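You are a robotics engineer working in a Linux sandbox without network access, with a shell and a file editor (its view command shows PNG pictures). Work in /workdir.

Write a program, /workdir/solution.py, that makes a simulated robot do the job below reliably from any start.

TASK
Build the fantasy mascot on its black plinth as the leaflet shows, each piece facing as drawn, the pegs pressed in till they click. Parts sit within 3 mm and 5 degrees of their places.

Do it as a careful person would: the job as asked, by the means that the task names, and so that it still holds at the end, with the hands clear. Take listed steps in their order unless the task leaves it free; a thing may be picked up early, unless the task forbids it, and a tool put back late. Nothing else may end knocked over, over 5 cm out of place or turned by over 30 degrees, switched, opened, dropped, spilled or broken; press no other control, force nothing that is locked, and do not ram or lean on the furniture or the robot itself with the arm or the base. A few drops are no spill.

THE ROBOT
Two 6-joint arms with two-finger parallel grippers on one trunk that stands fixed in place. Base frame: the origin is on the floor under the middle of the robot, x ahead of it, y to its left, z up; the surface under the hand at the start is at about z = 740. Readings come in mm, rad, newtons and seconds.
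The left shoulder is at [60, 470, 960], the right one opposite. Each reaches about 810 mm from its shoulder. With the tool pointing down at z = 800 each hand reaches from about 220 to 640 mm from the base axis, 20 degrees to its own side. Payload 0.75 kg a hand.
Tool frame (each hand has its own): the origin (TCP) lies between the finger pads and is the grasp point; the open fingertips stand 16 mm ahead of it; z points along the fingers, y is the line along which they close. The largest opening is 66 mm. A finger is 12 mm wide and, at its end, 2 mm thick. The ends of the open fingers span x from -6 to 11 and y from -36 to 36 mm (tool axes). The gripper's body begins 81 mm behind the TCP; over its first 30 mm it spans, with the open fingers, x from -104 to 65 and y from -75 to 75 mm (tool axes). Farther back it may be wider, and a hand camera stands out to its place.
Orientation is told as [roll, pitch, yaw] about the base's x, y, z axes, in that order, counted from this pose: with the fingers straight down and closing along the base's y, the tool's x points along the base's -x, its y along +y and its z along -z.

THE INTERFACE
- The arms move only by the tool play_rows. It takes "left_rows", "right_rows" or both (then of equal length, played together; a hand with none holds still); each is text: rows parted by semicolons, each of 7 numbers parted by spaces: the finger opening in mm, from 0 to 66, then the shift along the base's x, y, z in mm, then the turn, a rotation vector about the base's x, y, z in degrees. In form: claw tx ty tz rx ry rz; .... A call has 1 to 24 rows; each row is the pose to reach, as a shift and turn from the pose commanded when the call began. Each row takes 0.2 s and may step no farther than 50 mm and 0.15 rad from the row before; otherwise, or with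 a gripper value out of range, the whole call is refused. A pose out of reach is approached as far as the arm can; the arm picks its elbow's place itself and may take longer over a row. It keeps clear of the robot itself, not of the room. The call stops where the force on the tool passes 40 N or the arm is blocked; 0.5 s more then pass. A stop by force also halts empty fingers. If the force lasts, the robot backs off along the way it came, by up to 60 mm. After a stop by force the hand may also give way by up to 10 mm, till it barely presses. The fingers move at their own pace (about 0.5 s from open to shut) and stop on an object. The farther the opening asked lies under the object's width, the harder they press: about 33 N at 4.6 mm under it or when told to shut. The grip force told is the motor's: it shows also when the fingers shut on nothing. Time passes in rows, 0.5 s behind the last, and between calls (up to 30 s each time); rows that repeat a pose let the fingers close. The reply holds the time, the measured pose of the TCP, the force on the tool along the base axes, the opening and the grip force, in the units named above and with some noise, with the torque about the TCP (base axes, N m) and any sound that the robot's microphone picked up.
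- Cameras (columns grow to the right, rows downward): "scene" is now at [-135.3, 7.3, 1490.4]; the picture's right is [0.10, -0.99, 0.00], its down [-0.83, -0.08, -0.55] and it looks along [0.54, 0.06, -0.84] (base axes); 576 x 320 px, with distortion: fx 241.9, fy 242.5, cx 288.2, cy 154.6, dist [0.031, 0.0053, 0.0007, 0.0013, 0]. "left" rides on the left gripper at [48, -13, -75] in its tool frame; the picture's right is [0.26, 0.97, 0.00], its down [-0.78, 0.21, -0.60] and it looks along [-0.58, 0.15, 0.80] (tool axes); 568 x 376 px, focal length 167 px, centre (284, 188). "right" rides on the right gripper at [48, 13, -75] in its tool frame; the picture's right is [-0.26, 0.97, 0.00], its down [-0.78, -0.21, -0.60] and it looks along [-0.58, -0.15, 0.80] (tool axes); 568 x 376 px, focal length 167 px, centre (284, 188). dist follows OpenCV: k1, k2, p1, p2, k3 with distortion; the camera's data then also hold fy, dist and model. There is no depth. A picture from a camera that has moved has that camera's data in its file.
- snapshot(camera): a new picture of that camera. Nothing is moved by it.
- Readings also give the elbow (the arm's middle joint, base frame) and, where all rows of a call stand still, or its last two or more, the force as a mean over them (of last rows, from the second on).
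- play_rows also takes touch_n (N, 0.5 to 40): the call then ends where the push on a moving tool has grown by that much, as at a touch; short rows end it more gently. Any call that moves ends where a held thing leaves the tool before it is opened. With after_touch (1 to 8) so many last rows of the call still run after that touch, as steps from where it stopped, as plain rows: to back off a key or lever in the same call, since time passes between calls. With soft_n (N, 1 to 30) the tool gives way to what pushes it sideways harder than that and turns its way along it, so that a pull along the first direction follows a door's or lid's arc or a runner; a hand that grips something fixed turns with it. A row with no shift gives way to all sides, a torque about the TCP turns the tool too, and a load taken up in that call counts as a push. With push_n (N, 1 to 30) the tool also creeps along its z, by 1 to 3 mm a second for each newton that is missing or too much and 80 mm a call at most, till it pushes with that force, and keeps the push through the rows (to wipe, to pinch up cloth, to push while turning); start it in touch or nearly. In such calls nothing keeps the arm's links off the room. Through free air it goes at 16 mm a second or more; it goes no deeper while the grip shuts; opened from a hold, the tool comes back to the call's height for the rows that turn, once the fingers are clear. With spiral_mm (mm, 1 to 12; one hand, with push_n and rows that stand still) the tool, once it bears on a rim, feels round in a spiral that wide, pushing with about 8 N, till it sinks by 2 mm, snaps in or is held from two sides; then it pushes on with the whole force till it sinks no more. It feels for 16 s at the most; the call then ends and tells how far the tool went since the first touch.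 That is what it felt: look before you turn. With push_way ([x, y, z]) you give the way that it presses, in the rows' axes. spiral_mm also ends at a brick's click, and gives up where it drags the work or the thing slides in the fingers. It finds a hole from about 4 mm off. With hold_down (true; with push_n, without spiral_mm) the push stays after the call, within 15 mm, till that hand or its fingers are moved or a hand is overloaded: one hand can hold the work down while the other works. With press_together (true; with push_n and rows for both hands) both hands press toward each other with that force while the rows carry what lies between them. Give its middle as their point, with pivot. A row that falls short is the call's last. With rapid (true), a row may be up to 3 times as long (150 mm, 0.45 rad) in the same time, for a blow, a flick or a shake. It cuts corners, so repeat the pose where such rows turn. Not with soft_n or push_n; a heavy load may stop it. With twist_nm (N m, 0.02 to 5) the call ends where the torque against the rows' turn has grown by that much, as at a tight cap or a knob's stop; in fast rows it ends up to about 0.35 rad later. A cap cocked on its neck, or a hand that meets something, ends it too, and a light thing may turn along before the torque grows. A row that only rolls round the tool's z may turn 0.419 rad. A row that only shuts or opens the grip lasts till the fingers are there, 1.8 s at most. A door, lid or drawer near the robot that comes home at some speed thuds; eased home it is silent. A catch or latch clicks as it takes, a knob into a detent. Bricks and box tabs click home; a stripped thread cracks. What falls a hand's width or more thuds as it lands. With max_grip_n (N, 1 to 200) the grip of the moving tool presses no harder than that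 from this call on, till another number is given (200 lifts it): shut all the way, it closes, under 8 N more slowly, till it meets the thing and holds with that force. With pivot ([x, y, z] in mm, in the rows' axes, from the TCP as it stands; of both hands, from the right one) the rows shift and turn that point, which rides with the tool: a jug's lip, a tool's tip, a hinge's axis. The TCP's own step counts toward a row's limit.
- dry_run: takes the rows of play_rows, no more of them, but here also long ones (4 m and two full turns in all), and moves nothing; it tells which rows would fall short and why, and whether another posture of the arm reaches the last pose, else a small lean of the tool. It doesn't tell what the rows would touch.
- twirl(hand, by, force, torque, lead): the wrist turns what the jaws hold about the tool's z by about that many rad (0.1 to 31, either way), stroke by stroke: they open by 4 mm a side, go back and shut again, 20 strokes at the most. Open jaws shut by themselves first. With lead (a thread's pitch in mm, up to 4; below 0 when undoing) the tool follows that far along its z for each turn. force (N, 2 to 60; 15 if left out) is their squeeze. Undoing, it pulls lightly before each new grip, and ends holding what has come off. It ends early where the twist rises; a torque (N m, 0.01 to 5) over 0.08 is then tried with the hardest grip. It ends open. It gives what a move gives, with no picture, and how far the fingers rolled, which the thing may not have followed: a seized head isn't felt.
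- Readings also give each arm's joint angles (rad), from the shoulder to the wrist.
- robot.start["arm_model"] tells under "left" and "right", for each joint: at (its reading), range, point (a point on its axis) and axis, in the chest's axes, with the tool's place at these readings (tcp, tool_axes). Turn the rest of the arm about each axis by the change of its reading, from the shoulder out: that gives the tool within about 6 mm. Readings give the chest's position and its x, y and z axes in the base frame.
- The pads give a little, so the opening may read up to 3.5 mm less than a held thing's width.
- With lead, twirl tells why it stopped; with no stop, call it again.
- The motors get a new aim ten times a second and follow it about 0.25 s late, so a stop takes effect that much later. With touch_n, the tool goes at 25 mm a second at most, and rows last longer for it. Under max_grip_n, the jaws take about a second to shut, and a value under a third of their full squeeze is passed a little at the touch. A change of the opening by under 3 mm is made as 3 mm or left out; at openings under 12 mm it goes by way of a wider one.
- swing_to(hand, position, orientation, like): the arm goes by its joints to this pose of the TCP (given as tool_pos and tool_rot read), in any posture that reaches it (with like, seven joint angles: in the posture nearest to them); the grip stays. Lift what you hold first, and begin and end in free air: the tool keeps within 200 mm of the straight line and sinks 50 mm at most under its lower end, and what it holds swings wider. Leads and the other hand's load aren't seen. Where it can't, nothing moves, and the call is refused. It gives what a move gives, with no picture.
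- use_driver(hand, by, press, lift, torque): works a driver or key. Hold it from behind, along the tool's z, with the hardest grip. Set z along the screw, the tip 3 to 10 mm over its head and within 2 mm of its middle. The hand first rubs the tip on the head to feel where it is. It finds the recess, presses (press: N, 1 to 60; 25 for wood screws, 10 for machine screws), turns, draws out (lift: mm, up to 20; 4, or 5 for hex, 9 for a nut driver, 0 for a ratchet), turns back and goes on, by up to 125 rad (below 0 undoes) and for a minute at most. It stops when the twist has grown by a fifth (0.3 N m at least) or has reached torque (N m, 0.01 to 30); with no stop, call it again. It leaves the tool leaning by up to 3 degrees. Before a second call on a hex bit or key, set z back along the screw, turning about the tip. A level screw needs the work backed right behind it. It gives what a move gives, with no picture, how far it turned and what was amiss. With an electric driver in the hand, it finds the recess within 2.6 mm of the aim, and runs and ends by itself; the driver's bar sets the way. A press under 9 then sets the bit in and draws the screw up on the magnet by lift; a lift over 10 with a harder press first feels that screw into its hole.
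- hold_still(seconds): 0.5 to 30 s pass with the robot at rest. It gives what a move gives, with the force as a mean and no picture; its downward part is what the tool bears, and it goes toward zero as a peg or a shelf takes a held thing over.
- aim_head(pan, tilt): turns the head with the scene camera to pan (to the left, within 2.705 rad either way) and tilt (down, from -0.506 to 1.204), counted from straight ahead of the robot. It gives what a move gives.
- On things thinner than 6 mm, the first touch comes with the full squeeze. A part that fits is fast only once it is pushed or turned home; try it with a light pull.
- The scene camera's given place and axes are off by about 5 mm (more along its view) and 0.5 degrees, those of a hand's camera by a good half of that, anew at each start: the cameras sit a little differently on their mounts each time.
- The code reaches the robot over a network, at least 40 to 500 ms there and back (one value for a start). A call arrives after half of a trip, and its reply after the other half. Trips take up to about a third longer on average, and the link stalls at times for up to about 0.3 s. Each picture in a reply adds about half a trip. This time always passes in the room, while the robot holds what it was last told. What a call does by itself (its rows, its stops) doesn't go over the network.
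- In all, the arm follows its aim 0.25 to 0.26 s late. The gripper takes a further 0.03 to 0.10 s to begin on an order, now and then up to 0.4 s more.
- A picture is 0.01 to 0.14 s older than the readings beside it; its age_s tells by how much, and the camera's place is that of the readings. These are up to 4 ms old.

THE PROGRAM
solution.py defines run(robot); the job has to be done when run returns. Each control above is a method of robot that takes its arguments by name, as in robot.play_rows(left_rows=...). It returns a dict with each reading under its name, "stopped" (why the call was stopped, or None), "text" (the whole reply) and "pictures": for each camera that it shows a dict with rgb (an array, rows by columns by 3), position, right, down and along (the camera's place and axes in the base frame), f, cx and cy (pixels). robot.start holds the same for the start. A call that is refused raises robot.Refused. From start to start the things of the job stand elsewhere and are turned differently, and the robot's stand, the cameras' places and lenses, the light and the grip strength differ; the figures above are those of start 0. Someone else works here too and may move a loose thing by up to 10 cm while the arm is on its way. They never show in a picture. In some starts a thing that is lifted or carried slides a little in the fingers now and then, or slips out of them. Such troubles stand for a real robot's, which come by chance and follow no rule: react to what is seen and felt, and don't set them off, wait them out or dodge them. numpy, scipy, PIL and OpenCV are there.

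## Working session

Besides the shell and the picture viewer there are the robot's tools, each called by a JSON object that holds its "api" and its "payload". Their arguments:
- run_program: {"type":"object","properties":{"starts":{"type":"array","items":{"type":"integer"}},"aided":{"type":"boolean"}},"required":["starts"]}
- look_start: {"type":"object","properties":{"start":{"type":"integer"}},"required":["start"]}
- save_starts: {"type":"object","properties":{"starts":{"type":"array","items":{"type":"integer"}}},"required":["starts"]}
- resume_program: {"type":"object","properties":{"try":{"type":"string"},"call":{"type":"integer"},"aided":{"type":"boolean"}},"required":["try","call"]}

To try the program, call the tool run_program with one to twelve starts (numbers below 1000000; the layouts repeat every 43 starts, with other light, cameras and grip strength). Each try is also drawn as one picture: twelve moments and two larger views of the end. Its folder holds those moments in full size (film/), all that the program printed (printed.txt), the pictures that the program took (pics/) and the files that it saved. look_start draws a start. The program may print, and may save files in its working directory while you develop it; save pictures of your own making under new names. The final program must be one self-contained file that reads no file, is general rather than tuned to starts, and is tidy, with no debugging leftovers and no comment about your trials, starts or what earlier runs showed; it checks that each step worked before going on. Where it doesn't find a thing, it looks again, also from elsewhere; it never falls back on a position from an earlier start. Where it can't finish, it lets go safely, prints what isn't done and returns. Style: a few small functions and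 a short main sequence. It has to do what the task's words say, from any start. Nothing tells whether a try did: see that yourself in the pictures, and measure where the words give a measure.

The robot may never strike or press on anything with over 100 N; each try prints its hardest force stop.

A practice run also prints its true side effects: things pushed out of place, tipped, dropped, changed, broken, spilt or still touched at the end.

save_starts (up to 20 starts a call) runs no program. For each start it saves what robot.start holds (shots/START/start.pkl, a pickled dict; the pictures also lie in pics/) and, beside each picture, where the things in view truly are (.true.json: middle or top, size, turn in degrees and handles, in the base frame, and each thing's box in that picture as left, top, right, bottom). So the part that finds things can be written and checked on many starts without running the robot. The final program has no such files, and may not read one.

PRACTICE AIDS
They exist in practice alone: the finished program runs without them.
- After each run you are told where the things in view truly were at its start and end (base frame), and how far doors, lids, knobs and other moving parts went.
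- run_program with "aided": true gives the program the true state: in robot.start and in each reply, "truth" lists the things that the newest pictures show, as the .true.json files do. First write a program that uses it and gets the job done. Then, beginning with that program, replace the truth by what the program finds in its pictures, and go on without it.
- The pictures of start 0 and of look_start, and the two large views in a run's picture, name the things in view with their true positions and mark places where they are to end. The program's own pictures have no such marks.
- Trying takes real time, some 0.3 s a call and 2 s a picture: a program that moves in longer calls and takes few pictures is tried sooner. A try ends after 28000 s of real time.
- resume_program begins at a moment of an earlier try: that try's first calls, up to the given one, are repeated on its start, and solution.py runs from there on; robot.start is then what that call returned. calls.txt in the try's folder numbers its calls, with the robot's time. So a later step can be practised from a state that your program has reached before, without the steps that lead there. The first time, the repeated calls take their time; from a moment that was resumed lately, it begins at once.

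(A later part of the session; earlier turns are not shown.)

```bash
cd /workdir && cat src/a_geo.py src/b_parts.py src/c_model.py src/d_compare.py
```

```text
"""Builds the fantasy mascot on its plinth.

Every piece has a painted 3D model that is fitted to the pictures of the hand cameras. A piece is
picked up, handed over where the first grasp does not suit its seat, steered over its hole while
the other hand watches, pressed home and checked. Lengths are in mm, poses are 4x4 matrices.
"""
from collections import namedtuple
from contextlib import suppress
from functools import lru_cache
from itertools import groupby, product

import cv2
import numpy as np
from scipy.interpolate import CubicSpline
from scipy.linalg import block_diag
from scipy.optimize import least_squares
from scipy.sparse import csc_matrix
from scipy.spatial import ConvexHull, cKDTree
from scipy.spatial.distance import cdist
from scipy.spatial.transform import Rotation

# ---------------------------------------------------------------- geometry

UP = np.array([0., 0., 1.])
DOWN = np.diag([-1., 1., -1.])


def turn(vector):
    return Rotation.from_rotvec(vector).as_matrix()


def turn_of(R):
    return Rotation.from_matrix(R).as_rotvec()


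def pose(R=np.eye(3), p=(0, 0, 0)):
    R, p = np.asarray(R), np.asarray(p)
    T = np.zeros(np.broadcast_shapes(R.shape[:-2], p.shape[:-1]) + (4, 4))
    T[..., :3, :3], T[..., :3, 3], T[..., 3, 3] = R, p, 1
    return T


def shift(x=0., y=0., z=0.):
    return pose(p=(x, y, z))


def inv(T):
    return np.linalg.inv(T)


def apply(T, points):
    points = np.asarray(points)
    place = T[..., None, :3, 3] if points.ndim > 1 else T[..., :3, 3]
    return points @ np.swapaxes(T[..., :3, :3], -1, -2) + place


def norm(v):
    return np.linalg.norm(v, axis=-1)


def unit(v):
    return v / (norm(v)[..., None] + 1e-12)


def step_pose(d):
    return pose(turn(d[..., 3:]), d[..., :3])


def step_of(T):
    return np.concatenate([T[..., :3, 3], turn_of(T[..., :3, :3])], -1)


def adjoint(T):
    R = T[:3, :3]
    return np.block([[R, np.cross(T[:3, 3], R.T).T], [np.zeros((3, 3)), R]])


def weight(mm, rad):
    return np.diag([mm ** -2.] * 3 + [rad ** -2.] * 3)


def box(xs, ys, zs):
    return np.array([[x, y, z] for x in xs for y in ys for z in zs], float)


def planes_of(corners):
    return np.unique(ConvexHull(corners).equations.round(4), axis=0)
# ---------------------------------------------------------------- the kit

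COLOUR = dict(purple=(90, 56, 148), pink=(210, 74, 137), yellow=(222, 181, 36), orange=(206, 103, 36),
    teal=(40, 136, 150), green=(70, 147, 73), red=(170, 40, 27), blue=(55, 85, 180), white=(220, 222, 222),
    black=(38, 30, 36), wood=(186, 158, 114), violet=(125, 80, 190), slate=(50, 48, 55), hole=(10, 9, 8))

# In a piece's frame the mascot faces -x and z is up. rings: middle (x, y, z) and half axes of the
# sections along the piece. pegs: x, y, z of root, z of tip, width. holes: x, y, side, width.
PARTS = {
    'front leg': dict(
        colours=('purple', 'pink', 'yellow'), bands=5, repeats=5, square=0.08,
        pegs=[(0, 0, 0, -12, 8), (0, 0, 58.6, 70, 8)],
        rings=[
            [-5.1, -5.1, -4.1, -1.5, 0, 0.4, 0.7, 0.9, 1, 0.8, 0.5, 0.1, 0, 0, 0, 0],
            [0] * 16,
            [0, 4.5, 8.1, 10.5, 13.9, 17.9, 22, 26.4, 30.3, 34.4, 38.4, 42.3, 46.3, 50.7, 54.7, 58.6],
            [15, 14.6, 12.6, 9.2, 7.6, 7.7, 7.7, 7.9, 8.1, 8.6, 9.4, 10.4, 11.1, 11.5, 11.8, 12],
            [9, 8.8, 8.7, 7.8, 7.4, 7.5, 7.4, 7.4, 7.4, 7.6, 7.8, 8.2, 8.4, 8.7, 8.7, 9]]),
    'hind leg': dict(
        colours=('orange', 'teal', 'purple'), bands=5, repeats=7, square=0.08,
        pegs=[(0, 0, 0, -12, 8), (0, 0, 58.3, 70, 8)],
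        rings=[
            [-6, -5.5, -3.7, 0, 4, 5.5, 6, 5.7, 4.3, 2.1, -0.1, -1.7, -2, -1.7, -1.1, 0],
            [0] * 16,
            [0, 5, 8.6, 10.5, 13, 16.7, 21, 25.9, 29.5, 33.2, 36.7, 40.8, 45.2, 50.1, 54.4, 58.3],
            [18, 17.1, 14.8, 11.7, 8.7, 8.3, 9.2, 10.9, 13, 15.6, 18.1, 19.8, 20.2, 20.1, 19.8, 19.1],
            [9.4, 9.4, 9.3, 8.7, 8.2, 8.1, 8.3, 8.6, 9, 9.4, 9.7, 10, 10, 10.1, 10, 10.2]]),
    'body': dict(
        colours=('teal', 'yellow', 'pink'), bands=11, repeats=14, square=0.10, floor=-28.6,
        caps=[(0, 'yellow'), (1, 'yellow'), (10, 'pink')],
        holes=[(-58, 0, 1, 8.6), (66, 0, 1, 8.6), (-20.4, 17, 1, 7.6), (-20.4, -17, 1, 7.6),
            (-30.5, 0, 1, 6.6), (-11.5, 0, 1, 6.6), (7.5, 0, 1, 6.6), (26.5, 0, 1, 6.6), (45.5, 0, 1, 6.6),
            (-44.5, 17, -1, 8.6), (-44.5, -17, -1, 8.6), (41.5, 17, -1, 8.6), (41.5, -17, -1, 8.6)],
        rings=[
            [-84.2, -80.4, -75, -67.9, -59.6, -51.2, -42.8, -34, -25.8, -17, -8.5, 0, 8.8, 17.4, 25.9, 34.3,
                42.7, 51.5, 59.5, 67.6, 74.9, 80.9, 85.7],
            [0] * 23,
            [4.8, 3.7, 2.3, 0.4, -1.2, -2.2, -2.5, -2.1, -1.5, -0.8, -0.4, 0, 0.3, 0.5, 0.3, -0.4, -1.1, -1.4,
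                -1.4, -1.3, -1, -0.3, 0.8],
            [8.4, 15.3, 20.4, 23.7, 25.7, 27.2, 27.9, 28.4, 28.8, 29, 28.8, 28.9, 28.9, 29, 28.8, 28.7, 28.3,
                27.6, 26, 23.5, 19.7, 13.9, 6.5],
            [6.2, 15.9, 23, 27.4, 30.2, 32.1, 33.1, 34.1, 34.9, 35.6, 36.3, 37, 37.6, 38, 38, 37.3, 36, 34.4,
                32.2, 28.9, 24.2, 17.7, 9.7]]),
    'spine': dict(
        colours=('yellow', 'blue', 'red'), bands=3, repeats=4, square=0.08,
        pegs=[(0, 0, 0, -14, 6)],
        rings=[
            [0, -0.9, -0.5, 0.4, 1.6, 2.7, 4.3, 6.2, 8.2],
            [0] * 9,
            [0, 3.6, 7.5, 11.7, 15.7, 19.6, 23.4, 27.1, 29.9],
            [6.6, 7.7, 7.7, 7.2, 6.5, 5.3, 3.9, 2.3, 1.2],
            [4.5, 4.4, 4.5, 4.3, 4.3, 3.7, 2.9, 2, 0.8]]),
    'tail': dict(
        colours=('pink', 'teal', 'yellow'), bands=6, repeats=5, square=0.08,
        pegs=[(0, 0, 0, -16, 8), (23.9, 0, 64.7, 76, 6)],
        rings=[
            [0, 1.8, 4.4, 7.7, 11.1, 14.3, 17.2, 20, 22.4, 23.7, 23.9, 23.9, 23.9],
            [0] * 13,
            [0, 5.7, 10.9, 16.1, 20.8, 25.7, 30.9, 36.3, 41.6, 47.2, 53.2, 59.3, 64.7],
            [5.3, 7.6, 8.3, 8.7, 8.9, 9.1, 9.1, 8.8, 8.4, 8.2, 8.1, 8.1, 8],
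            [5.1, 7.2, 8.1, 8.4, 8.8, 8.9, 8.9, 8.6, 8.2, 7.9, 8, 7.9, 8.2]]),
    'flame': dict(
        colours=('orange', 'yellow', 'red'), bands=4, repeats=5, square=0.08,
        rings=[
            [0, 0.1, 0.1, 1.2, 3.2, 5.7, 8.9, 12.5, 16.3],
            [0] * 9,
            [0, 6.5, 13.1, 19.7, 25.9, 31.8, 37.4, 43, 48],
            [9.1, 12.5, 13.9, 13, 10.9, 8.1, 5.1, 2.9, 1],
            [8, 7.7, 7.9, 7.6, 6.8, 5.8, 4.1, 2.5, 0.4]]),
    'neck': dict(
        colours=('yellow', 'purple', 'red'), bands=4, repeats=9, square=0.08,
        pegs=[(0, 0, 0, -16, 8), (-11.7, 0, 39.8, 52, 8)],
        rings=[
            [0, 0.4, 0.5, -0.2, -1.6, -3.1, -4.5, -5.7, -7.5, -9.1, -10.4, -11.3, -11.7],
            [0] * 13,
            [0, 1.9, 4.5, 7.3, 10.8, 14.4, 17.5, 20.2, 24.1, 27.6, 32, 36, 39.8],
            [6.7, 9.2, 12.2, 15, 17.2, 17.8, 15.7, 13.5, 12, 11.3, 11.1, 11, 11.2],
            [6.6, 10.1, 13.7, 16.9, 19.9, 20.8, 17.7, 14.5, 12.5, 11.2, 11, 11, 11]]),
    'head': dict(
        colours=('green', 'pink', 'yellow'), bands=7, repeats=11, square=0.10, floor=-18.8,
        holes=[(5.5, 10, 1, 6.6), (5.5, -10, 1, 6.6), (29.3, 12, 1, 6.6), (29.3, -12, 1, 6.6), (16.4, 0, -1, 8.6)],
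        spots=[(-6.4, 5.5, 6.3, 7.8, 'white'), (-5.8, 6.2, 4.1, 4.6, 'orange'), (-5.8, 6.2, 2, 2.2, 'black'),
            (-27, -9.5, 18, 1.6, 'red')],
        rings=[
            [-41.4, -36.9, -30.3, -23.7, -16.8, -10, -3.5, 3.4, 10.1, 17.6, 24.7, 31.6, 37.8, 42.1, 45.4],
            [0] * 15,
            [-7.6, -7.4, -7.2, -6.4, -4.8, -2.7, -1.4, -0.8, 0.2, 0.6, 0.5, 0.6, 0.4, 0, -0.1],
            [5, 11.1, 13.6, 15.1, 16.8, 19.9, 21.7, 22.9, 24.4, 25, 24.4, 23.5, 20.4, 13.8, 7.3],
            [5.3, 10.2, 12.9, 14.6, 15.9, 17.8, 20.2, 22.4, 23.6, 24, 23.7, 22.7, 19.9, 14.9, 8.8]]),
    'left horn': dict(
        colours=('red', 'white', 'yellow'), bands=6, repeats=3, square=0.00,
        pegs=[(0, 0, 0, -14, 6)],
        rings=[
            [0, -0.2, -0.1, -0.1, -0.3, -1.1, -2.6, -4.4, -6.6, -9.5, -12.8, -16.6, -20.4],
            [0, 0.1, -0.3, -1.3, -2.3, -3.8, -5.5, -7.2, -8.7, -10.1, -11.2, -11.8, -12.2],
            [0, 4.7, 9.6, 14.6, 19.1, 23.8, 28, 32.4, 36.3, 39.9, 43.4, 46.5, 48.9],
            [4.5, 5.9, 5.9, 5.6, 5.4, 5, 4.6, 4.1, 3.7, 3.1, 2.5, 1.7, 0.7],
            [4.2, 5.9, 5.8, 5.6, 5.3, 4.9, 4.6, 4.1, 3.6, 3, 2.4, 1.5, 0.9]]),
    'left ear': dict(
        colours=('blue', 'yellow', 'pink'), bands=4, repeats=4, square=0.08,
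        pegs=[(0, 0, 0, -14, 6)],
        rings=[
            [0, -0.9, 0, 1.7, 3.1, 4.8, 6.6, 8.1, 9.3],
            [0, -1.3, -3.4, -6.1, -8.7, -11.6, -14.4, -17.6, -20.6],
            [0, 5.4, 10.7, 15.8, 20.8, 25.7, 30.5, 35.1, 38.9],
            [2.1, 4.3, 4.3, 3.9, 3.7, 3.3, 2.6, 1.8, 1.1],
            [3.8, 6.4, 8.6, 10.8, 10.8, 9.3, 7.1, 4.5, 1]]),
    'left wing': dict(
        colours=('pink', 'yellow', 'purple'), bands=7, repeats=10, square=0.08,
        pegs=[(0, 0, 0, -16, 7)],
        rings=[
            [0, 0, 0.5, 2.1, 4.1, 6.7, 9.7, 13.2, 17.3, 22.1, 27.3, 32.8, 38.9, 45.8, 52],
            [0, -1.9, -3.9, -6.5, -9.3, -12.4, -15.4, -18.4, -21.2, -23.9, -26.4, -28.8, -31.1, -33, -35.1],
            [0, 8.3, 15.8, 23.1, 30.6, 38.6, 46.2, 53.6, 60.7, 67.6, 73.9, 79.8, 85.1, 89.9, 94.2],
            [4.9, 10.8, 16.1, 21.5, 25, 27.4, 29, 29.8, 28.8, 26, 22.1, 18.1, 13.3, 7.4, 2],
            [4.3, 4.5, 4.5, 4.5, 4.4, 4.4, 4.2, 4, 3.8, 3.5, 3.3, 3, 2.5, 1.9, 1.4]]),
}
# ---------------------------------------------------------------- models of the pieces


def paint(part, v, u):
    """The folk pattern: rows of eyes and of triangles, parted by dots and lines."""
    band = np.floor(v * part['bands'])
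    y, x = v * part['bands'] - band, u % 1 - .5
    eye = (part['bands'] - band) % 2 == 1
    ground, ring, triangle = part['colours']
    out = np.zeros(y.shape + (3,), np.float32) + COLOUR[ground]
    for k, colour in part.get('caps', ()):
        out[band == k] = COLOUR[colour]
    out[np.hypot((y - .16) / .05, (u * 3 % 1 - .5) / .25) < 1] = COLOUR['white']
    out[eye & (np.hypot((y - .572) / .217, x / .305) < 1)] = COLOUR[ring]
    out[eye & (np.hypot((y - .572) / .087, x / .135) < 1)] = COLOUR['black']
    out[(np.abs(y - .968) < .02) & (band < part['bands'] - 1)] = COLOUR['black']
    out[~eye & (np.abs(x) < .74 * (y - .452))] = COLOUR[triangle]
    return out


def skin(part, v, u):
    """Points of the lofted skin, v along it and u (in repeats of the pattern) round it."""
    rings = np.array(part['rings'], float)
    x, y, z, a, b = CubicSpline(np.linspace(0, 1, rings.shape[1]), rings, axis=1)(v)
    angle = 2 * np.pi * u / part['repeats']
    swell = 1 + part['square'] * np.sin(2 * angle) ** 2
    across, along = np.maximum(a, .05) * swell * np.cos(angle), np.maximum(b, .05) * swell * np.sin(angle)
    if 'floor' in part:
        return np.stack(np.broadcast_arrays(x, y + across, np.maximum(z + along, part['floor'])), -1)
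    return np.stack(np.broadcast_arrays(x + across, y + along, z), -1)


def facets(grid):
    """Middles and area normals of a grid's cells."""
    a, b, c, d = grid[:-1, :-1], grid[:-1, 1:], grid[1:, 1:], grid[1:, :-1]
    return ((a + b + c + d) / 4).reshape(-1, 3), np.cross(b - d, c - a).reshape(-1, 3) / 2


def spacing(part, step):
    v = np.linspace(0, 1, 100)
    grid = skin(part, v[:, None], np.linspace(0, part['repeats'], 25)[None])
    length = np.r_[0, np.cumsum(norm(np.diff(grid, axis=0)).max(1))]
    girth = norm(np.diff(grid, axis=1)).max() * 24
    rows = np.interp(np.linspace(0, length[-1], int(length[-1] / step) + 2), length, v)
    return rows, np.linspace(0, part['repeats'], int(girth / step) + 7)


def decorate(part, points, colours):
    """Paints the holes, and the head's eyes and mouth."""
    x, y, z = np.moveaxis(points, -1, 0)
    for hx, hy, side, width in part.get('holes', ()):
        inside = np.maximum(np.abs(x - hx), np.abs(y - hy)) < width / 2
        colours[inside & ((z - z.mean()) * side > 0)] = COLOUR['hole']
    for sx, sz, a, b, colour in part.get('spots', ()):
        colours[np.hypot((x - sx) / a, (z - sz) / b) < 1] = COLOUR[colour]
    return colours


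def peg_grid(x, y, z0, z1, width, step):
    n = int(8 / step) + 1
    a, one = np.linspace(-1, 1, n + 1)[:-1], np.ones(n)
    square = np.r_[np.c_[a, -one], np.c_[one, a], np.c_[-a, one], np.c_[-one, -a], [[-1, -1]]]
    way = np.sign(z1 - z0)
    profile = np.array([[width / 2, z0], [width / 2, z1 - 3 * way], [width / 2 - 1.4, z1], [0, z1]])
    r, z = np.vstack([np.linspace(a, b, int(norm(b - a) / step) + 1, endpoint=False)
                      for a, b in zip(profile, profile[1:])] + [profile[-1]]).T
    grid = np.dstack([r[:, None, None] * square + [x, y], z[:, None] + 0 * square[:, 0]])
    return grid[::int(way)]


def loft_cloud(part, step, v, u):
    fine_v, fine_u = (np.interp((np.arange(3 * len(a) - 3) + .5) / 3, np.arange(len(a)), a) for a in (v, u))
    colours = paint(part, *np.broadcast_arrays(fine_v[:, None], fine_u[None]))
    if 'holes' in part:
        colours = decorate(part, skin(part, fine_v[:, None], fine_u[None]), colours)
    colours = cv2.resize(colours, (len(u) - 1, len(v) - 1), interpolation=cv2.INTER_AREA)
    grid = skin(part, v[:, None], u[None])
    k = np.linspace(0, 1, len(u) // 7 + 2)[:, None, None]
    low, high = grid[0].mean(0), grid[-1].mean(0)
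    faces = [(grid, colours.reshape(-1, 3)), (low + k * (grid[0] - low), COLOUR[part['colours'][0]]),
             (high + k[::-1] * (grid[-1] - high), COLOUR[part['colours'][0]])]
    model = join_faces(faces)
    for x, y, root, tip, width in part.get('pegs', ()):
        bare = (np.abs(model[0] - [x, y, root]) > [width / 2, width / 2, 1]).any(1)
        peg = join_faces([(peg_grid(x, y, root, tip, width, step), COLOUR['wood'])])
        model = [np.r_[old[bare], new] for old, new in zip(model, peg)]
    return model


def join_faces(faces):
    cells = [facets(grid) for grid, _ in faces]
    colours = [np.broadcast_to(colour, cell[0].shape) for cell, (_, colour) in zip(cells, faces)]
    return [np.vstack(a).astype(np.float32) for a in (*zip(*cells), colours)]


def plinth_cloud(step):
    """The plinth's top with its ovals, holes and arrow."""
    nx, ny = int(210 / step), int(110 / step)
    x, y = np.meshgrid((np.arange(3 * nx) + .5) * 70 / nx - 105, (np.arange(3 * ny) + .5) * 110 / 3 / ny - 55)
    y = np.abs(y)
    colours = np.zeros(x.shape + (3,), np.float32) + COLOUR['slate']
    for oval, hole, colour in ((-48.4, -44, 'violet'), (37.7, 42, 'orange')):
        colours[np.hypot((x - oval) / 19, (y - 17) / 12.5) < 1] = COLOUR[colour]
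        colours[np.maximum(np.abs(x - hole), np.abs(y - 17)) < 4.6] = COLOUR['hole']
    colours[(x < -73) & (y < .65 * (x + 95))] = COLOUR['yellow']
    colours = cv2.resize(colours, (nx, ny), interpolation=cv2.INTER_AREA)
    x, y = np.meshgrid(np.linspace(-105, 105, nx + 1), np.linspace(-55, 55, ny + 1))
    points, normals, colours = join_faces([(np.dstack([x, y, 0 * x]), colours.reshape(-1, 3))])
    keep = (points[:, 0] > -101) & (points[:, 0] < 66) & (np.abs(points[:, 1]) < 39)
    return points[keep], normals[keep], colours[keep]


def part_of(kind):
    """The model of a kind of piece; a right one is the left one mirrored."""
    part = dict(PARTS[kind.replace('right', 'left')])
    if kind.startswith('right'):
        part['rings'] = np.array(part['rings']) * [[1], [-1], [1], [1], [1]]
    return part


@lru_cache(maxsize=60)
def cloud(kind, step):
    """Points, area normals and colours of a piece, about a step apart."""
    if kind == 'plinth':
        return plinth_cloud(step)
    part = part_of(kind)
    return loft_cloud(part, step, *spacing(part, step))


@lru_cache
def length_of(kind):
    return np.ptp(cloud(kind, 4.)[0], axis=0).max()


@lru_cache
def middle_of(kind):
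    points, normals, _ = cloud(kind, 4.)
    return np.average(points, 0, norm(normals)).astype(float)
# ---------------------------------------------------------------- comparing models with pictures


def blur(image, sigma):
    return cv2.GaussianBlur(image, (0, 0), sigma, borderType=cv2.BORDER_REPLICATE)


def grow(image, size):
    return cv2.dilate(image, np.ones((size, size)))


def shrink(image, size):
    return cv2.erode(image, np.ones((size, size)))


def splat(points, normals, f, centre, shape):
    """Sparse matrix that spreads the visible points over the pixels, and which points these are."""
    h, w = shape
    z = np.maximum(points[:, 2], 1)
    area = -np.einsum('ij,ij->i', points, normals) * f * f / z ** 3
    u, v = points[:, 0] / z * f + centre[0], points[:, 1] / z * f + centre[1]
    i = np.flatnonzero((area > 0) & (z > 10) & (u > 0) & (u < w - 1) & (v > 0) & (v < h - 1))
    pixel = (v[i] + .5).astype(int) * w + (u[i] + .5).astype(int)
    nearest = np.full(h * w, 1e9, np.float32)
    np.minimum.at(nearest, pixel, z[i])
    i = i[z[i] < nearest[pixel] + 1.5 + 3 * z[i] / f]
    (a, u), (b, v) = np.modf(u[i]), np.modf(v[i])
    shares = np.stack([(1 - a) * (1 - b), a * (1 - b), (1 - a) * b, a * b], 1) * area[i, None]
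    pixels = (v * w + u).astype(np.int32)[:, None] + np.array([0, 1, w, w + 1], np.int32)
    return csc_matrix((shares.ravel(), pixels.ravel(), np.arange(len(i) + 1) * 4), (h * w, len(i))), i


def render(model, points, normals, f, centre, shape):
    """Colours, cover, depth and normals of a model."""
    spread, i = splat(points, normals, f, centre, shape)
    sums = spread @ np.c_[model[2][i], unit(normals[i]), points[i, 2], np.ones(len(i), np.float32)]
    sums = sums.reshape(*shape, 8).astype(np.float32)
    cover = np.minimum(sums[..., 7], 1)
    cover[shrink((cover > .3).astype(np.uint8), 3) > 0] = 1
    means = sums[..., :6] / (sums[..., 7:] + 1e-6)
    depth = np.maximum(blur(sums[..., 6], 1.5) / (blur(sums[..., 7], 1.5) + 1e-9), 10)
    return means[..., :3] * cover[..., None], cover, depth, means[..., 3:]


def shaded(colours, normals, seen, inside):
    """The model's colours, lit from the side that suits the picture."""
    terms = np.dstack([normals, np.ones(inside.shape, np.float32)])
    A = (colours[inside, :, None] * terms[inside, None]).reshape(-1, 4)
    ridge = np.diag([.01, .01, .01, 1e-6]) * (A[:, 3] @ A[:, 3] + 1)
    shade = terms @ np.linalg.solve(A.T @ A + ridge, A.T @ seen[inside].ravel()).astype(np.float32)
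    return colours * np.maximum(shade / (np.median(shade[inside]) + 1e-3), .3)[..., None]


def backdrop(image, cover):
    """What lies behind a piece, carried in from the dull pixels round it."""
    top = image.max(2)
    trust = (grow(cover, 3) < .05) * (.01 + np.exp(-((top - image.min(2)) / (top + 10) / .35) ** 2))
    both = np.dstack([image * trust[..., None], trust]).astype(np.float32)
    both = blur(both, 1.5) + .01 * blur(both, 4)
    return both[..., :3] / (both[..., 3:] + 1e-12)


def light(colours, seen, trust):
    """The model's colours in the shading and the colour cast of the picture."""
    shade = blur((seen * colours).sum(2) * trust, 3) / (blur((colours ** 2).sum(2) * trust, 3) + 1e-3)
    inside = trust > .5
    usual = max(np.median(shade[inside]), .25)
    lit = np.clip(shade, .4 * usual, 2 * usual)[..., None] * colours
    a, b = lit[inside], seen[inside]
    ridge = np.eye(3) * (a * a).sum() * .015
    return lit @ np.linalg.solve(a.T @ a + ridge, a.T @ b + ridge).astype(np.float32)


def pattern_match(expected, seen, inside):
    """Correlation of the fine pattern of two pictures within an area."""
    both = np.dstack([expected, seen, np.ones_like(inside)]) * inside[..., None]
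    smooth = blur(both, 2.5)
    fine = (both - smooth * (inside / (smooth[..., 6] + 1e-3))[..., None]).reshape(-1, 7)
    a, b = fine[:, :3].ravel(), fine[:, 3:6].ravel()
    return a @ b / np.sqrt((a @ a) * (b @ b) + 1e-3)


def compare(view, front, model, T, scale, outline=True):
    """Normal equations for a step of the pose T (in the camera's frame), the misfit and the pixel count."""
    R, place = T[:3, :3].astype(np.float32), T[:3, 3].astype(np.float32)
    points = model[0] @ R.T + place
    image = view.level(scale)
    front = front[scale // 2::scale, scale // 2::scale]
    f, centre = view.f / scale, view.centre / scale - .5
    uv = points[::7, :2] / np.maximum(points[::7, 2:], 10) * f + centre
    low = np.maximum(uv.min(0).astype(int) - 6, 0)
    high = np.minimum(uv.max(0).astype(int) + 7, image.shape[1::-1])
    if (high - low).min() < 10:
        return None
    window = np.s_[low[1]:high[1], low[0]:high[0]]
    image, front, centre = image[window], front[window], centre - low
    colours, cover, depth, normals = render(model, points, model[1] @ R.T, f, centre, front.shape)
    free = (front > depth - 1.5) & (outline | (shrink(cover, 5) > .99))
    free[:3] = free[-3:] = free[:, :3] = free[:, -3:] = False
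    if (cover * free > .9).sum() < 15:
        return None
    behind = backdrop(image, cover)
    colours = shaded(colours, normals, image, cover * free > .9)
    colours, cover, image = blur(colours, .7), blur(cover, .7), blur(image, .7)
    behind *= (1 - cover)[..., None]
    expected = light(colours, image - behind, cover * free) + behind
    level = blur(expected.mean(2), 2)[..., None] + 20
    residual = (image - expected) / level
    y, x = np.nonzero((cover > .03) & free)
    error = blur((residual ** 2).sum(2) * free, 1)[y, x]
    usual = np.median(error) + 2e-3
    trust = .35 / np.sqrt(usual + error / 3)
    gx, gy = (cv2.Sobel(expected + image, -1, *d, ksize=1)[y, x] / 4 / level[y, x] for d in ((1, 0), (0, 1)))
    ray = np.c_[(x - centre[0]) / f, (y - centre[1]) / f, np.ones(len(x))]
    z = depth[y, x]
    slope = np.stack([gx, gy, -gx * ray[:, :1] - gy * ray[:, 1:2]], 2) * (f / z * trust)[:, None, None] @ R
    J = -np.concatenate([slope, np.cross(((ray * z[:, None] - place) @ R)[:, None], slope)], 2).reshape(-1, 6)
    r = (residual[y, x] * trust[:, None]).ravel()
    if getattr(view, 'hook', 0): return view.hook(locals())  # DEV
    inside = ((cover > .9) & free).astype(np.float32)
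    view.old = np.sqrt(np.minimum(error, 1).mean())  # DEV
    return J.T @ J, J.T @ r, 1 - pattern_match(expected / level, image / level, inside), inside.sum()
```

```bash
cd /workdir && cat src/e_kin.py src/f_arm.py src/g_world.py src/h_view.py src/i_find.py
```

```text
# ---------------------------------------------------------------- the arms' kinematics

SIDES = {'left': 1, 'right': -1}
UPPER, FOREARM, HAND = np.array([59.55, 0, 300]), 300., 199.7
LOWEST = np.array([-2.9, -1.6, .42, -2.85, .28, -2.9])
HIGHEST = np.array([2.9, 1.18, 2.75, 2.85, 1.95, 2.9])


def spin(axis, angle):
    angle = np.asarray(angle, float)
    i, j = (axis + 1) % 3, (axis + 2) % 3
    R = np.zeros(angle.shape + (3, 3))
    R[..., axis, axis] = 1
    R[..., i, i] = R[..., j, j] = np.cos(angle)
    R[..., j, i], R[..., i, j] = np.sin(angle), -np.sin(angle)
    return R


def chain(side, q):
    """The tool's pose, and a point and the axis of each joint."""
    q = np.moveaxis(q, -1, 0)
    waist = spin(2, -side * q[0])
    upper = waist @ spin(1, q[1])
    fore = upper @ spin(1, q[2])
    rolled = fore @ spin(2, -side * q[3])
    R = rolled @ spin(1, q[4]) @ spin(2, -side * q[5])
    shoulder = np.broadcast_to([60., 470. * side, 960.], R.shape[:-1])
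    elbow = shoulder + upper @ UPPER
    wrist = elbow + FOREARM * fore[..., 2]
    axes = -side * waist[..., 2], waist[..., 1], waist[..., 1], -side * fore[..., 2], rolled[..., 1], -side * R[..., 2]
    return pose(R, wrist + HAND * R[..., 2]), np.stack([shoulder, shoulder, elbow] + [wrist] * 3, -2), np.stack(axes, -2)


def jacobian(side, q, point):
    """Shift of a point that rides with the tool, and the tool's turn, for each joint."""
    _, points, axes = chain(side, q)
    return np.vstack([np.cross(axes, point - points).T, axes.T])


def joints_for(side, T):
    """Joint angles for tool poses, elbow up and wrist bent forward; NaN where out of reach."""
    x, y, z = np.moveaxis(T[..., :3, 3] - HAND * T[..., :3, 2] - [60, 470 * side, 960], -1, 0)
    upper, kink = norm(UPPER), np.arctan2(UPPER[0], UPPER[2])
    cosine = (x * x + y * y + z * z - upper ** 2 - FOREARM ** 2) / (2 * upper * FOREARM)
    bend = np.arccos(np.where(np.abs(cosine) < 1, cosine, np.nan))
    waist = np.arctan2(y, x)
    lean = np.arctan2(np.hypot(x, y), z) - np.arctan2(FOREARM * np.sin(bend), upper + FOREARM * np.cos(bend)) - kink
    M = np.swapaxes(spin(2, waist) @ spin(1, lean + bend + kink), -1, -2) @ T[..., :3, :3]
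    return np.stack([-side * waist, lean, bend + kink, -side * np.arctan2(M[..., 1, 2], M[..., 0, 2]),
                     np.arccos(np.clip(M[..., 2, 2], -1, 1)), -side * np.arctan2(M[..., 2, 1], -M[..., 2, 0])], -1)


def slack(q):
    """How far joint angles lie inside their working range."""
    return np.nan_to_num(np.minimum(q - LOWEST, HIGHEST - q).min(-1), nan=-1)


def lens(side):
    """A hand camera's pose in the tool's frame."""
    return pose(spin(2, -side * .259) @ spin(1, -.640) @ spin(2, np.pi / 2), [48.5, -13 * side, -74.7])
# ---------------------------------------------------------------- moving the arms


class Arm:
    """One arm. Readings and aims are the motors' angles; q, tool and camera are the calibrated ones."""

    def __init__(self, robot, name):
        self.robot, self.name, self.side = robot, name, SIDES[name]
        self.offset, self.mount, self.trim = np.zeros((3, 6))
        self.claw, self.other, self.clicks, self.astray = 66., None, 0, True
        self.load, self.grip, self.grasp = None, None, None
        self.note(robot.start)
        self.aim = self.reading

    def note(self, reply):
        self.reading = np.delete(reply[self.name + '_joint angles'], 2)
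        self.clicks += str(reply.get('heard')).count('snap')
        self.opening, self.force = reply[self.name + '_opening'], np.array(reply[self.name + '_ft_force'])
        R = Rotation.from_euler('xyz', reply[self.name + '_tool_rot']).as_matrix() @ DOWN
        self.note_pose(pose(R, reply[self.name + '_tool_pos']))

    def note_pose(self, T):
        """Takes the joint angles from the tool's pose, which is read more finely."""
        finer = joints_for(self.side, T)
        if np.abs(finer - self.reading).max() < .1:
            self.reading = finer
        if self.load:
            self.load.T = self.tool @ self.grip

    @property
    def q(self):
        return self.reading + self.offset

    @property
    def tool(self):
        return chain(self.side, self.q)[0]

    @property
    def lens(self):
        return lens(self.side) @ step_pose(self.mount)

    def rows(self, aims):
        here, poses = chain(self.side, self.aim)[0], chain(self.side, aims)[0]
        turns = np.degrees(turn_of(poses[:, :3, :3] @ here[:3, :3].T))
        rows = np.c_[np.full(len(aims), self.claw), poses[:, :3, 3] - here[:3, 3], turns]
        return ';'.join(' '.join('%.3f' % value for value in row) for row in rows)

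    def resync(self):
        """Commands the pose that the arm is in, so that its aim is known again."""
        self.aim, self.astray = resting_aim(self, self.q), True
        T = chain(self.side, self.aim)[0]
        with suppress(self.robot.Refused):
            reply = self.robot.swing_to(hand=self.name, position=T[:3, 3].tolist(), like=np.insert(self.aim, 2, 0).tolist(),
                                        orientation=Rotation.from_matrix(T[:3, :3] @ DOWN).as_euler('xyz').tolist())
            self.note(reply)
            self.astray = bool(cut_short(reply))


def row_steps(side, way, pace=1.):
    """Aims along a way in joint space, one for each row."""
    fine = np.vstack([np.linspace(a, b, 40, endpoint=False) for a, b in zip(way, way[1:])] + [way[-1]])
    T = chain(side, fine)[0]
    cost = np.max([norm(np.diff(T[:, :3, 3], axis=0)) / 45, np.abs(np.diff(fine, axis=0)).max(1) / .3,
                   norm(turn_of(T[1:, :3, :3] @ np.swapaxes(T[:-1, :3, :3], 1, 2))) / .135], 0)
    cost = np.r_[0, np.cumsum(cost / pace + 1e-9)]
    marks = np.linspace(0, cost[-1], int(cost[-1]) + 2)[1:]
    return np.stack([np.interp(marks, cost, column) for column in fine.T], 1)


def cut_short(reply):
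    return reply['stopped'] or 'out of reach' in reply['text']


def play(aims, rest=1, **options):
    """Plays a list of aims for each given arm and returns the last reply."""
    count = max(len(a) for a in aims.values()) + rest
    aims = {arm: np.array(a)[np.minimum(np.arange(count), len(a) - 1)] for arm, a in aims.items()}
    first = next(iter(aims))
    for i in range(0, count, 24):
        rows = {arm.name + '_rows': arm.rows(a[i:i + 24]) for arm, a in aims.items()}
        reply = first.robot.play_rows(**rows, **options)
        for arm in (first, first.other):
            arm.note(reply)
        for arm, a in aims.items():
            arm.aim = a[i:i + 24][-1]
        if cut_short(reply):
            break
    return reply
# ---------------------------------------------------------------- what is where

TABLE, DECK = 740., 762.
# Sections of a finger: z, x from, x to, y from, y to (y counts from half the opening).
FINGER = np.array([[16, -2, 10, 0, 2], [0, -4.5, 12, 1, 8.5], [-38, -16, 20, 6, 22], [-47, -20, 23, 7, 25.5],
                   [-57, -22, 25, 7.5, 25.5], [-62, -20, 20, 8, 30], [-75, -20, 20, 8, 30]])
FINGER_Z = np.array([15, 12.5, 9.5, 6, 2, -3, -9, -16, -24, -33, -43, -53, -66])
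# The rest of a hand as balls: x, y, z, radius.
PALM = np.array([[0, y, -92, 26] for y in range(-57, 58, 19)] + [[46, y, -90, 22] for y in (-13, 13)]
                + [[-35, 0, -115, 26], [-55, 0, -112, 26], [0, 0, -130, 38], [0, 0, -165, 38], [0, 0, -200, 38]]
                + [[x, y, z, 19] for x in (-68, -88) for y in (-9, 9) for z in (-97, -117)], float)


def finger_section(z):
    return [np.interp(-z, -FINGER[:, 0], column) for column in FINGER.T[1:]]


def finger_balls():
    x0, x1, y0, y1 = finger_section(FINGER_Z)
    r = (y1 - y0) / 2
    return np.vstack([np.c_[x0 + r + (x1 - x0 - 2 * r) * k, y0 + r, FINGER_Z, r] for k in np.linspace(0, 1, 3)])


def hand_balls(opening):
    """Balls that fill a hand, in the tool's frame, for one opening or many."""
    fingers = finger_balls() + np.multiply.outer(opening, [[0, .5, 0, 0]])
    return np.concatenate([fingers, fingers * [1, -1, 1, 1], np.broadcast_to(PALM, np.shape(opening) + PALM.shape)], -2)


def hand_solids(opening):
    """Corners of the convex blocks that a hand hides things behind."""
    levels = (17, 11, 5, -2, -12, -24, -38, -47, -57, -75)
    sections = []
    for z in levels:
        x0, x1, y0, y1 = finger_section(z)
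        rim = (17 - z) / 25
        sections.append(box((x0 - rim, x1 + rim), np.array([y0 - rim / 2, y1 + rim]) + opening / 2, [z]))
    slices = [np.vstack(pair) * [1, side, 1] for pair in zip(sections, sections[1:]) for side in (1, -1)]
    return slices + [box((-22, 22), (-77, 77), (-72, -112)), box((-106, -20), (-28, 28), (-80, -135)),
                     box((-35, 35), (-35, 35), (-112, -220)), box((22, 67), (-30, 30), (-72, -110))]


class Thing:
    def __init__(self, kind, T):
        self.kind, self.T, self.seated = kind, T, False

    def points(self, step=2.):
        return apply(self.T, cloud(self.kind, step)[0])

    @property
    def middle(self):
        points = self.points(4.)
        return (points.min(0) + points.max(0)) / 2


class World:
    """The arms, the pieces with the plinth first, and the outlines of the racks and of the leaflet."""

    def __init__(self, robot):
        self.robot = robot
        left, right = self.arms = [Arm(robot, name) for name in SIDES]
        left.other, right.other = right, left
        self.things, self.racks, self.leaflet, self.clutter = [], [], None, np.zeros((0, 3))
        self.greys = {name: [] for name in ('scene', *SIDES)}

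    @property
    def plinth(self):
        return self.things[0]

    def decks(self):
        """Corners of the tops of the plinth and of the racks."""
        return self.racks + [apply(thing.T, [[-105, -55, 0], [105, -55, 0], [105, 55, 0], [-105, 55, 0]])
                             for thing in self.things[:1]]

    def blocks(self):
        """The plinth and the racks as the planes round them."""
        return [planes_of(np.r_[top, top - 100 * UP]) for top in self.decks()]
# ---------------------------------------------------------------- pictures

Fit = namedtuple('Fit', 'misfit pixels covariance frames')


class View:
    """A picture with the table's colour made grey, and the camera's pose."""

    def __init__(self, world, name, picture):
        self.world, self.f = world, picture['f']
        self.centre = np.array([picture['cx'], picture['cy']])
        self.image = picture['rgb']
        axes = Rotation.from_matrix(np.array([picture[k] for k in ('right', 'down', 'along')]).T).as_matrix()
        self.C = pose(axes, picture['position'])
        self.arm = next((arm for arm in world.arms if arm.name == name), None)
        if self.arm:
            self.arm.note_pose(self.C @ inv(lens(self.arm.side)))
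            self.reading = self.arm.reading
            self.hands = [(arm, arm.reading, arm.opening) for arm in world.arms]
            self.recalibrate()
        else:
            K = np.array([[self.f, 0, self.centre[0]], [0, picture.get('fy', self.f), self.centre[1]], [0, 0, 1]])
            self.image = cv2.undistort(self.image, K, np.array(picture.get('dist', np.zeros(5))))
        pixels = self.image[:150:3, ::3].reshape(-1, 3).astype(float)
        top = pixels.max(1)
        dull = (top - pixels.min(1) < .3 * top) & (top > 70) & (top < 245)
        greys = world.greys[name]
        if len(greys) < 15 and (dull.mean() > .3 or not greys):
            greys.append(np.median(pixels[dull], 0))
        self.gain = (150 / np.median(greys, 0)).astype(np.float32)

    def recalibrate(self):
        self.tool = chain(self.arm.side, self.reading + self.arm.offset)[0]
        self.C = self.tool @ self.arm.lens

    @lru_cache(maxsize=16)
    def level(self, scale):
        image = self.image if scale == 1 else cv2.resize(self.image, None, fx=1 / scale, fy=1 / scale,
                                                         interpolation=cv2.INTER_AREA)
        return image * self.gain

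    def project(self, points):
        """Pixel places and depths of points in the base frame."""
        X = apply(inv(self.C), points)
        return X[..., :2] / np.maximum(X[..., 2:], 3) * self.f + self.centre - .5, X[..., 2]

    def sample(self, image, points, outside=0):
        """An image's values where a 2D array of points shows."""
        uv = self.project(points)[0].astype(np.float32)
        return cv2.remap(image, uv, None, cv2.INTER_LINEAR, borderValue=[outside] * 4)

    def fill(self, image, corners, value):
        """Paints where the convex solid with these corners shows."""
        uv, depth = self.project(corners)
        if depth.max() > 5:
            cv2.fillConvexPoly(image, cv2.convexHull(np.clip(uv, -9000, 9000).round().astype(np.int32)), float(value))

    def front(self, without=()):
        """For each pixel, the depth of the nearest thing that is known to be there."""
        front = np.full(self.image.shape[:2], 1e4, np.float32)
        solids = []
        for arm, reading, opening in self.hands if self.arm else ():
            tool = chain(arm.side, reading + arm.offset)[0]
            solids += [apply(tool, solid) for solid in hand_solids(opening)[:-3 if arm is self.arm else None]]
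        for depth, solid in sorted(((self.project(s)[1].mean(), s) for s in solids), key=lambda pair: -pair[0]):
            if depth > 0:
                self.fill(front, solid, depth - 4)
        rows, columns = np.ogrid[:front.shape[0], :front.shape[1]]
        a, b, c = self.C[2, :3]
        fall = -(a * (columns + .5 - self.centre[0]) + b * (rows + .5 - self.centre[1])) / self.f - c
        decks = np.zeros(front.shape, np.uint8)
        for corners in self.world.decks():
            self.fill(decks, corners, 1)
        depth = (self.C[2, 3] - DECK + 2) / np.maximum(fall, 1e-3)
        front = np.where(decks > 0, np.minimum(front, depth), front).astype(np.float32)
        if self.arm:
            front[self.blacks() > 0] = 0
        for thing in self.world.things[1:]:
            if thing not in without:
                self.cover(front, thing)
        return front

    def blacks(self):
        """Where large black things other than the plinth show: parts of the robot."""
        red, green, blue = cv2.split(blur(self.level(1), 1))
        top = cv2.max(cv2.max(red, green), blue)
        black = ((top < 62) & (top - cv2.min(cv2.min(red, green), blue) < 14)).astype(np.uint8)
        self.fill(black, apply(self.world.plinth.T, box((-150, 150), (-100, 100), (0, -22))), 0)
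        return grow(shrink(black, 13), 9)

    def step(self, thing, pixels):
        """The spacing of a model's points at which they lie about so many pixels apart."""
        depth = np.sort(self.project(apply(thing.T, cloud(thing.kind, 4.)[0][::9]))[1])
        depth = max(depth[len(depth) // 5], 45)
        return float(2 ** (np.round(2 * np.log2(depth / self.f * pixels)) / 2))

    def cover(self, front, thing):
        h, w = front.shape
        uv, depth = self.project(thing.points(4.))
        if not ((depth > 10) & (np.abs(uv - [w / 2, h / 2]) < [w / 2, h / 2]).all(1)).any():
            return
        uv, depth = self.project(thing.points(min(self.step(thing, 2), 4.)))
        u, v = uv.round().astype(int).T
        i = (depth > 10) & (u >= 0) & (u < w) & (v >= 0) & (v < h)
        nearest = np.full(h * w, 1e4, np.float32)
        np.minimum.at(nearest, v[i] * w + u[i], depth[i])
        np.minimum(front, shrink(nearest.reshape(h, w), 4), out=front)


def snapshot(world, name):
    return View(world, name, world.robot.snapshot(camera=name)['pictures'][name])


def doubt_depth(kind, T, H, g):
    """Normal equations for the pose T that allow for an error of the distance, as one picture tells it poorly."""
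    ray = np.r_[apply(T, middle_of(kind)) @ T[:3, :3], 0, 0, 0] * .6 / length_of(kind)
    along = H @ ray / (1 + ray @ H @ ray)
    return H - np.outer(along, H @ ray), g - along * (ray @ g)


def fit(groups, views, spread, grains=(2, 2, 1, 1, 1), sway=(1., .005), hidden=None):
    """Moves groups of things, each as one, till they match the views.

    spread (mm, rad) tells for each group how far off it may be, sway the same for the cameras;
    grains are the sizes of a pixel, round by round.
    Returns for each group its misfit and the information on its pose, taken at its first thing.
    """
    n = len(groups)
    frames = [group[0].T @ shift(*middle_of(group[0].kind)) for group in groups]
    priors = block_diag(*[weight(*s) for s in spread], *[weight(*s) for s in np.broadcast_to(sway, (len(views), 2))])
    fronts = {(view, thing): hidden[v] if hidden else view.front([thing])
              for v, view in enumerate(views) for group in groups for thing in group}
    total, cameras = np.zeros(len(priors)), [view.C for view in views]
    for grain in grains:
        H, g, sums = priors.copy(), -priors @ total, np.zeros((n, 2))
        for (k, group), (v, view) in product(enumerate(groups), enumerate(views)):
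            for thing in group:
                T = inv(cameras[v]) @ thing.T
                level = int(np.clip(grain * view.f / max(apply(T, middle_of(thing.kind))[2], 40) + .3, 1, 4))
                model = cloud(thing.kind, view.step(thing, .65 * level))
                found = compare(view, fronts[view, thing], model, T, level, thing.kind != 'plinth')
                if found:
                    J = np.zeros((6, len(priors)))
                    J[:, 6 * k:6 * k + 6] = adjoint(inv(thing.T) @ frames[k])
                    J[:, 6 * (n + v):6 * (n + v) + 6] = -adjoint(inv(T))
                    normal, pull = doubt_depth(thing.kind, T, *found[:2])
                    H, g = H + J.T @ normal @ J, g + J.T @ pull
                    sums[k] += found[2] * found[3], found[3]
        step = 1.3 * np.linalg.solve(H, g)
        total += step
        moves = step_pose(step.reshape(-1, 6))
        for k, group in enumerate(groups):
            for thing in group:
                thing.T = frames[k] @ moves[k] @ inv(frames[k]) @ thing.T
            frames[k] = frames[k] @ moves[k]
        cameras = [C @ move for C, move in zip(cameras, moves[n:])]
    return Fit(np.where(sums[:, 1] > 0, sums[:, 0] / np.maximum(sums[:, 1], 1), 1), sums[:, 1], inv(H), frames)
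# ---------------------------------------------------------------- finding the plinth, the leaflet and the racks

RANDOM = np.random.default_rng(0)
REACH = np.array([[140., -635.], [800., 635.]])
LEAN = .5
RACKS = np.array([[140, 211], [211, 140], [221, 221]])
# The leaflet's brightness in squares of 20 mm.
LEAFLET = ('755555655666699999999', '788767776887688868988', '888878778866899889989', '764486668646875789789',
           '734674447655876688569', '788876787667665577688', '688768876887687877888', '887887878856897989799',
           '886887578747896988699', '887886468877785787588', '676678877788766567778', '886888833688860122007',
           '864888852588832222217', '874788842388850122107', '766778866777775555557')


def upright(places, z):
    """Poses for rows of x, y and yaw."""
    places = np.asarray(places, float)
    return pose(spin(2, places[..., 2]), np.concatenate([places[..., :2], np.full_like(places[..., :1], z)], -1))


def likeness(view, image, points, values, poses):
    """Correlation of a flat pattern with the picture; the image's last channel tells where it may be used."""
    scores = []
    for i in range(0, len(poses), 2000):
        seen = view.sample(image, apply(poses[i:i + 2000], points))
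        seen, used = seen[..., :-1], seen[..., -1:]
        a, b = ((c - (c * used).sum(1, keepdims=True) / (used.sum(1, keepdims=True) + 1)) * used for c in (seen, values))
        total = (a * b).sum((1, 2)) / np.sqrt((a * a).sum((1, 2)) * (b * b).sum((1, 2)) + 1)
        scores.append(total * np.sqrt(used.mean((1, 2))))
    return np.concatenate(scores)


def find_flat(view, points, values, z, low, high, count):
    """The best pose of a pattern that stands at height z, within bounds on x, y and yaw, and its score."""
    image = view.level(1) if values.shape[1] == 3 else view.level(1).mean(2)
    sigma = 6 * view.f / max(view.project(np.r_[np.add(low, high)[:2] / 2, z])[1], 100)
    free = view.front(view.world.things) > 100
    image = np.dstack([blur(image, max(sigma - .7, .5)), free]).astype(np.float32)
    places = RANDOM.uniform(low, high, (count, 3))
    for spread in (1, .6, .3, .15, 0):
        scores = likeness(view, image, points, values.astype(np.float32), upright(places, z))
        best = places[np.argsort(-scores)[:40]]
        places = np.r_[best, np.repeat(best, 12, 0) + RANDOM.normal(size=(480, 3)) * spread * np.array([8, 8, .08])]
    return upright(best[0], z), scores.max()


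def find_plinth(view, near=None):
    points, _, colours = cloud('plinth', 9.)
    if near is None:
        return find_flat(view, points, colours, DECK, [*REACH[0], -np.pi], [*REACH[1], np.pi], 40000)
    place, leeway = np.r_[near[:2, 3], np.arctan2(near[1, 0], near[0, 0])], np.array([60, 60, .2])
    return find_flat(view, points, colours, DECK, place - leeway, place + leeway, 800)


def find_leaflet(view):
    """The pose of the leaflet's lower edge, with x leading away from its face."""
    up, left = np.mgrid[290:0:-20, 200:-201:-20].reshape(2, -1)
    points = np.c_[up * np.sin(LEAN), left, up * np.cos(LEAN)]
    values = 25. * np.array([list(row) for row in LEAFLET], int).reshape(-1, 1)
    return find_flat(view, points, values, TABLE + 2, [400, -500, -.5], [1000, 500, .5], 20000)


def leaflet_corners(T):
    profile = np.array([[-6, 0, -5], [200, 0, -5], [305 * np.sin(LEAN) - 6, 0, 272], [200, 0, 272]])
    return apply(T, np.r_[profile + [0, 218, 0], profile - [0, 218, 0]])


def table_grid(step, z):
    x, y = np.mgrid[REACH[0, 0]:REACH[1, 0]:step, REACH[0, 1]:REACH[1, 1]:step]
    return np.dstack([x, y, np.full_like(x, z)])


def vivid(image):
    hue, saturation, value = cv2.split(cv2.cvtColor(image, cv2.COLOR_RGB2HSV))
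    least = np.where((hue > 20) & (hue < 55), .6, .3)
    return ((saturation > least) & (saturation * value > 20)).astype(np.uint8)


def wooden(image):
    hue, saturation, value = cv2.split(cv2.cvtColor(image, cv2.COLOR_RGB2HSV))
    return (hue > 18) & (hue < 46) & (saturation > .17) & (saturation < .58) & (value > 60)


def settle_rack(views, images, middle, sides, yaw):
    """The corners of a rack, moved to where its wood ends in the pictures."""
    halves = np.tile(RACKS[norm(RACKS - sides).argmin()] / 2, 2)
    R = spin(2, yaw + np.linspace(-.05, .05, 21)[:, None] + np.arange(4) * np.pi / 2)
    outward, along = np.add.outer(halves, np.arange(-13, 14)), np.outer(np.roll(halves, 1), np.linspace(-.85, .85, 16))
    edges = middle + np.einsum('tsij,soaj->tsoai', R, np.stack(np.broadcast_arrays(outward[..., None], along[:, None], 0), -1))
    votes = 0
    for view, image in zip(views, images):
        facing = R[10, :, :, 0] @ (view.C[:3, 3] - middle) > halves
        points = edges - np.outer(facing, (DECK - TABLE) * UP)[:, None, None]
        warmth, free = view.sample(image, points.reshape(-1, 16, 3)).T.swapaxes(1, 2).reshape(2, *points.shape[:-1])
        free = (free[:, :, 2:] * free[:, :, :-2] > .9) & (view.project(points[:, :, :1])[1] > 50)
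        votes += ((warmth[:, :, :-2] - warmth[:, :, 2:]) * free).sum(-1)
    votes = votes[:, :2] + votes[:, 2:, ::-1]
    best = votes.max(2).sum(1).argmax()
    corners = np.array([[1, 1], [-1, 1], [-1, -1], [1, -1]]) * halves[:2] + votes[best].argmax(1) - 12
    return middle + corners @ R[best, 0, :, :2].T


def find_racks(views):
    """Outlines of the areas at the racks' height that are wood in the pictures."""
    grid, images = table_grid(2., DECK), []
    wood, other = np.zeros((2,) + grid.shape[:2], np.float32)
    for view in views:
        image = blur(view.level(1), 1)
        free = (view.front(view.world.things) > 100) & (grow(vivid(image), 3) == 0)
        images.append(np.dstack([(image[..., 0] - image[..., 2]) / (image.sum(2) + 20), free]).astype(np.float32))
        shares = view.sample(np.dstack([wooden(image) & free, free]).astype(np.float32), grid)
        shares *= (view.project(grid)[1] > 50)[..., None]
        wood, other = wood + shares[..., 0], other + shares[..., 1] - shares[..., 0]
    mask = ((wood > 1.5) & (other < .25 * wood)).astype(np.uint8)
    mask = grow(shrink(shrink(grow(mask, 5), 5), 9), 9)
    racks = []
    for contour in cv2.findContours(mask.T.copy(), cv2.RETR_EXTERNAL, cv2.CHAIN_APPROX_NONE)[0]:
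        if cv2.contourArea(contour) > 2500:
            middle, sides, degrees = cv2.minAreaRect(2 * contour)
            racks.append(settle_rack(views, images, np.r_[middle + REACH[0], DECK], sides, np.radians(degrees)))
    return racks


# ---------------------------------------------------------------- calibration

Sighting = namedtuple('Sighting', 'view thing seen whiten')


def sighting(view, thing, grains=(3, 3, 1, 1)):
    """A thing's pose in one camera's frame, with the matrix that scales its errors; None if it doesn't match."""
    before = thing.T
    result = fit([[thing]], [view], [(20, .2)], grains, sway=(.35, .002))
    seen, thing.T = inv(view.C) @ thing.T, before
    if result.misfit[0] < .35 and result.pixels[0] > 300:
        to_middle = adjoint(inv(result.frames[0]) @ view.C @ seen)
        return Sighting(view, thing, seen, np.linalg.inv(np.linalg.cholesky(result.covariance[:6, :6])) @ to_middle)


def calibrate(world, sightings):
    """Finds the joint offsets, camera mounts and poses of things that agree best with the sightings."""
    things = list(dict.fromkeys(s.thing for s in sightings))
    starts = [thing.T for thing in things]
    expected = np.tile([.015] * 3 + [.035] * 3 + [1.8] * 3 + [.004] * 3, 2)

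    def errors(x):
        for arm, values in zip(world.arms, (x[:24] * expected).reshape(2, 2, 6)):
            arm.offset, arm.mount = values
        for thing, T, step in zip(things, starts, x[24:].reshape(-1, 6) * [1, 1, 1, .01, .01, .01]):
            thing.T = T @ step_pose(step)
        out = [x[:24], (world.plinth.T[2] - [0, 0, 1, DECK])[[0, 1, 3]] / [.005, .005, 2]]
        for s in sightings:
            s.view.recalibrate()
            error = s.whiten @ step_of(inv(s.view.C @ s.seen) @ s.thing.T)
            out.append(error / (1 + error @ error / 40) ** .25)
        return np.concatenate(out)

    known = np.concatenate([np.r_[arm.offset, arm.mount] for arm in world.arms]) / expected
    result = least_squares(errors, np.r_[known, np.zeros(6 * len(things))], method='lm', ftol=1e-4)
    return norm(errors(result.x)[27:].reshape(-1, 6))
```

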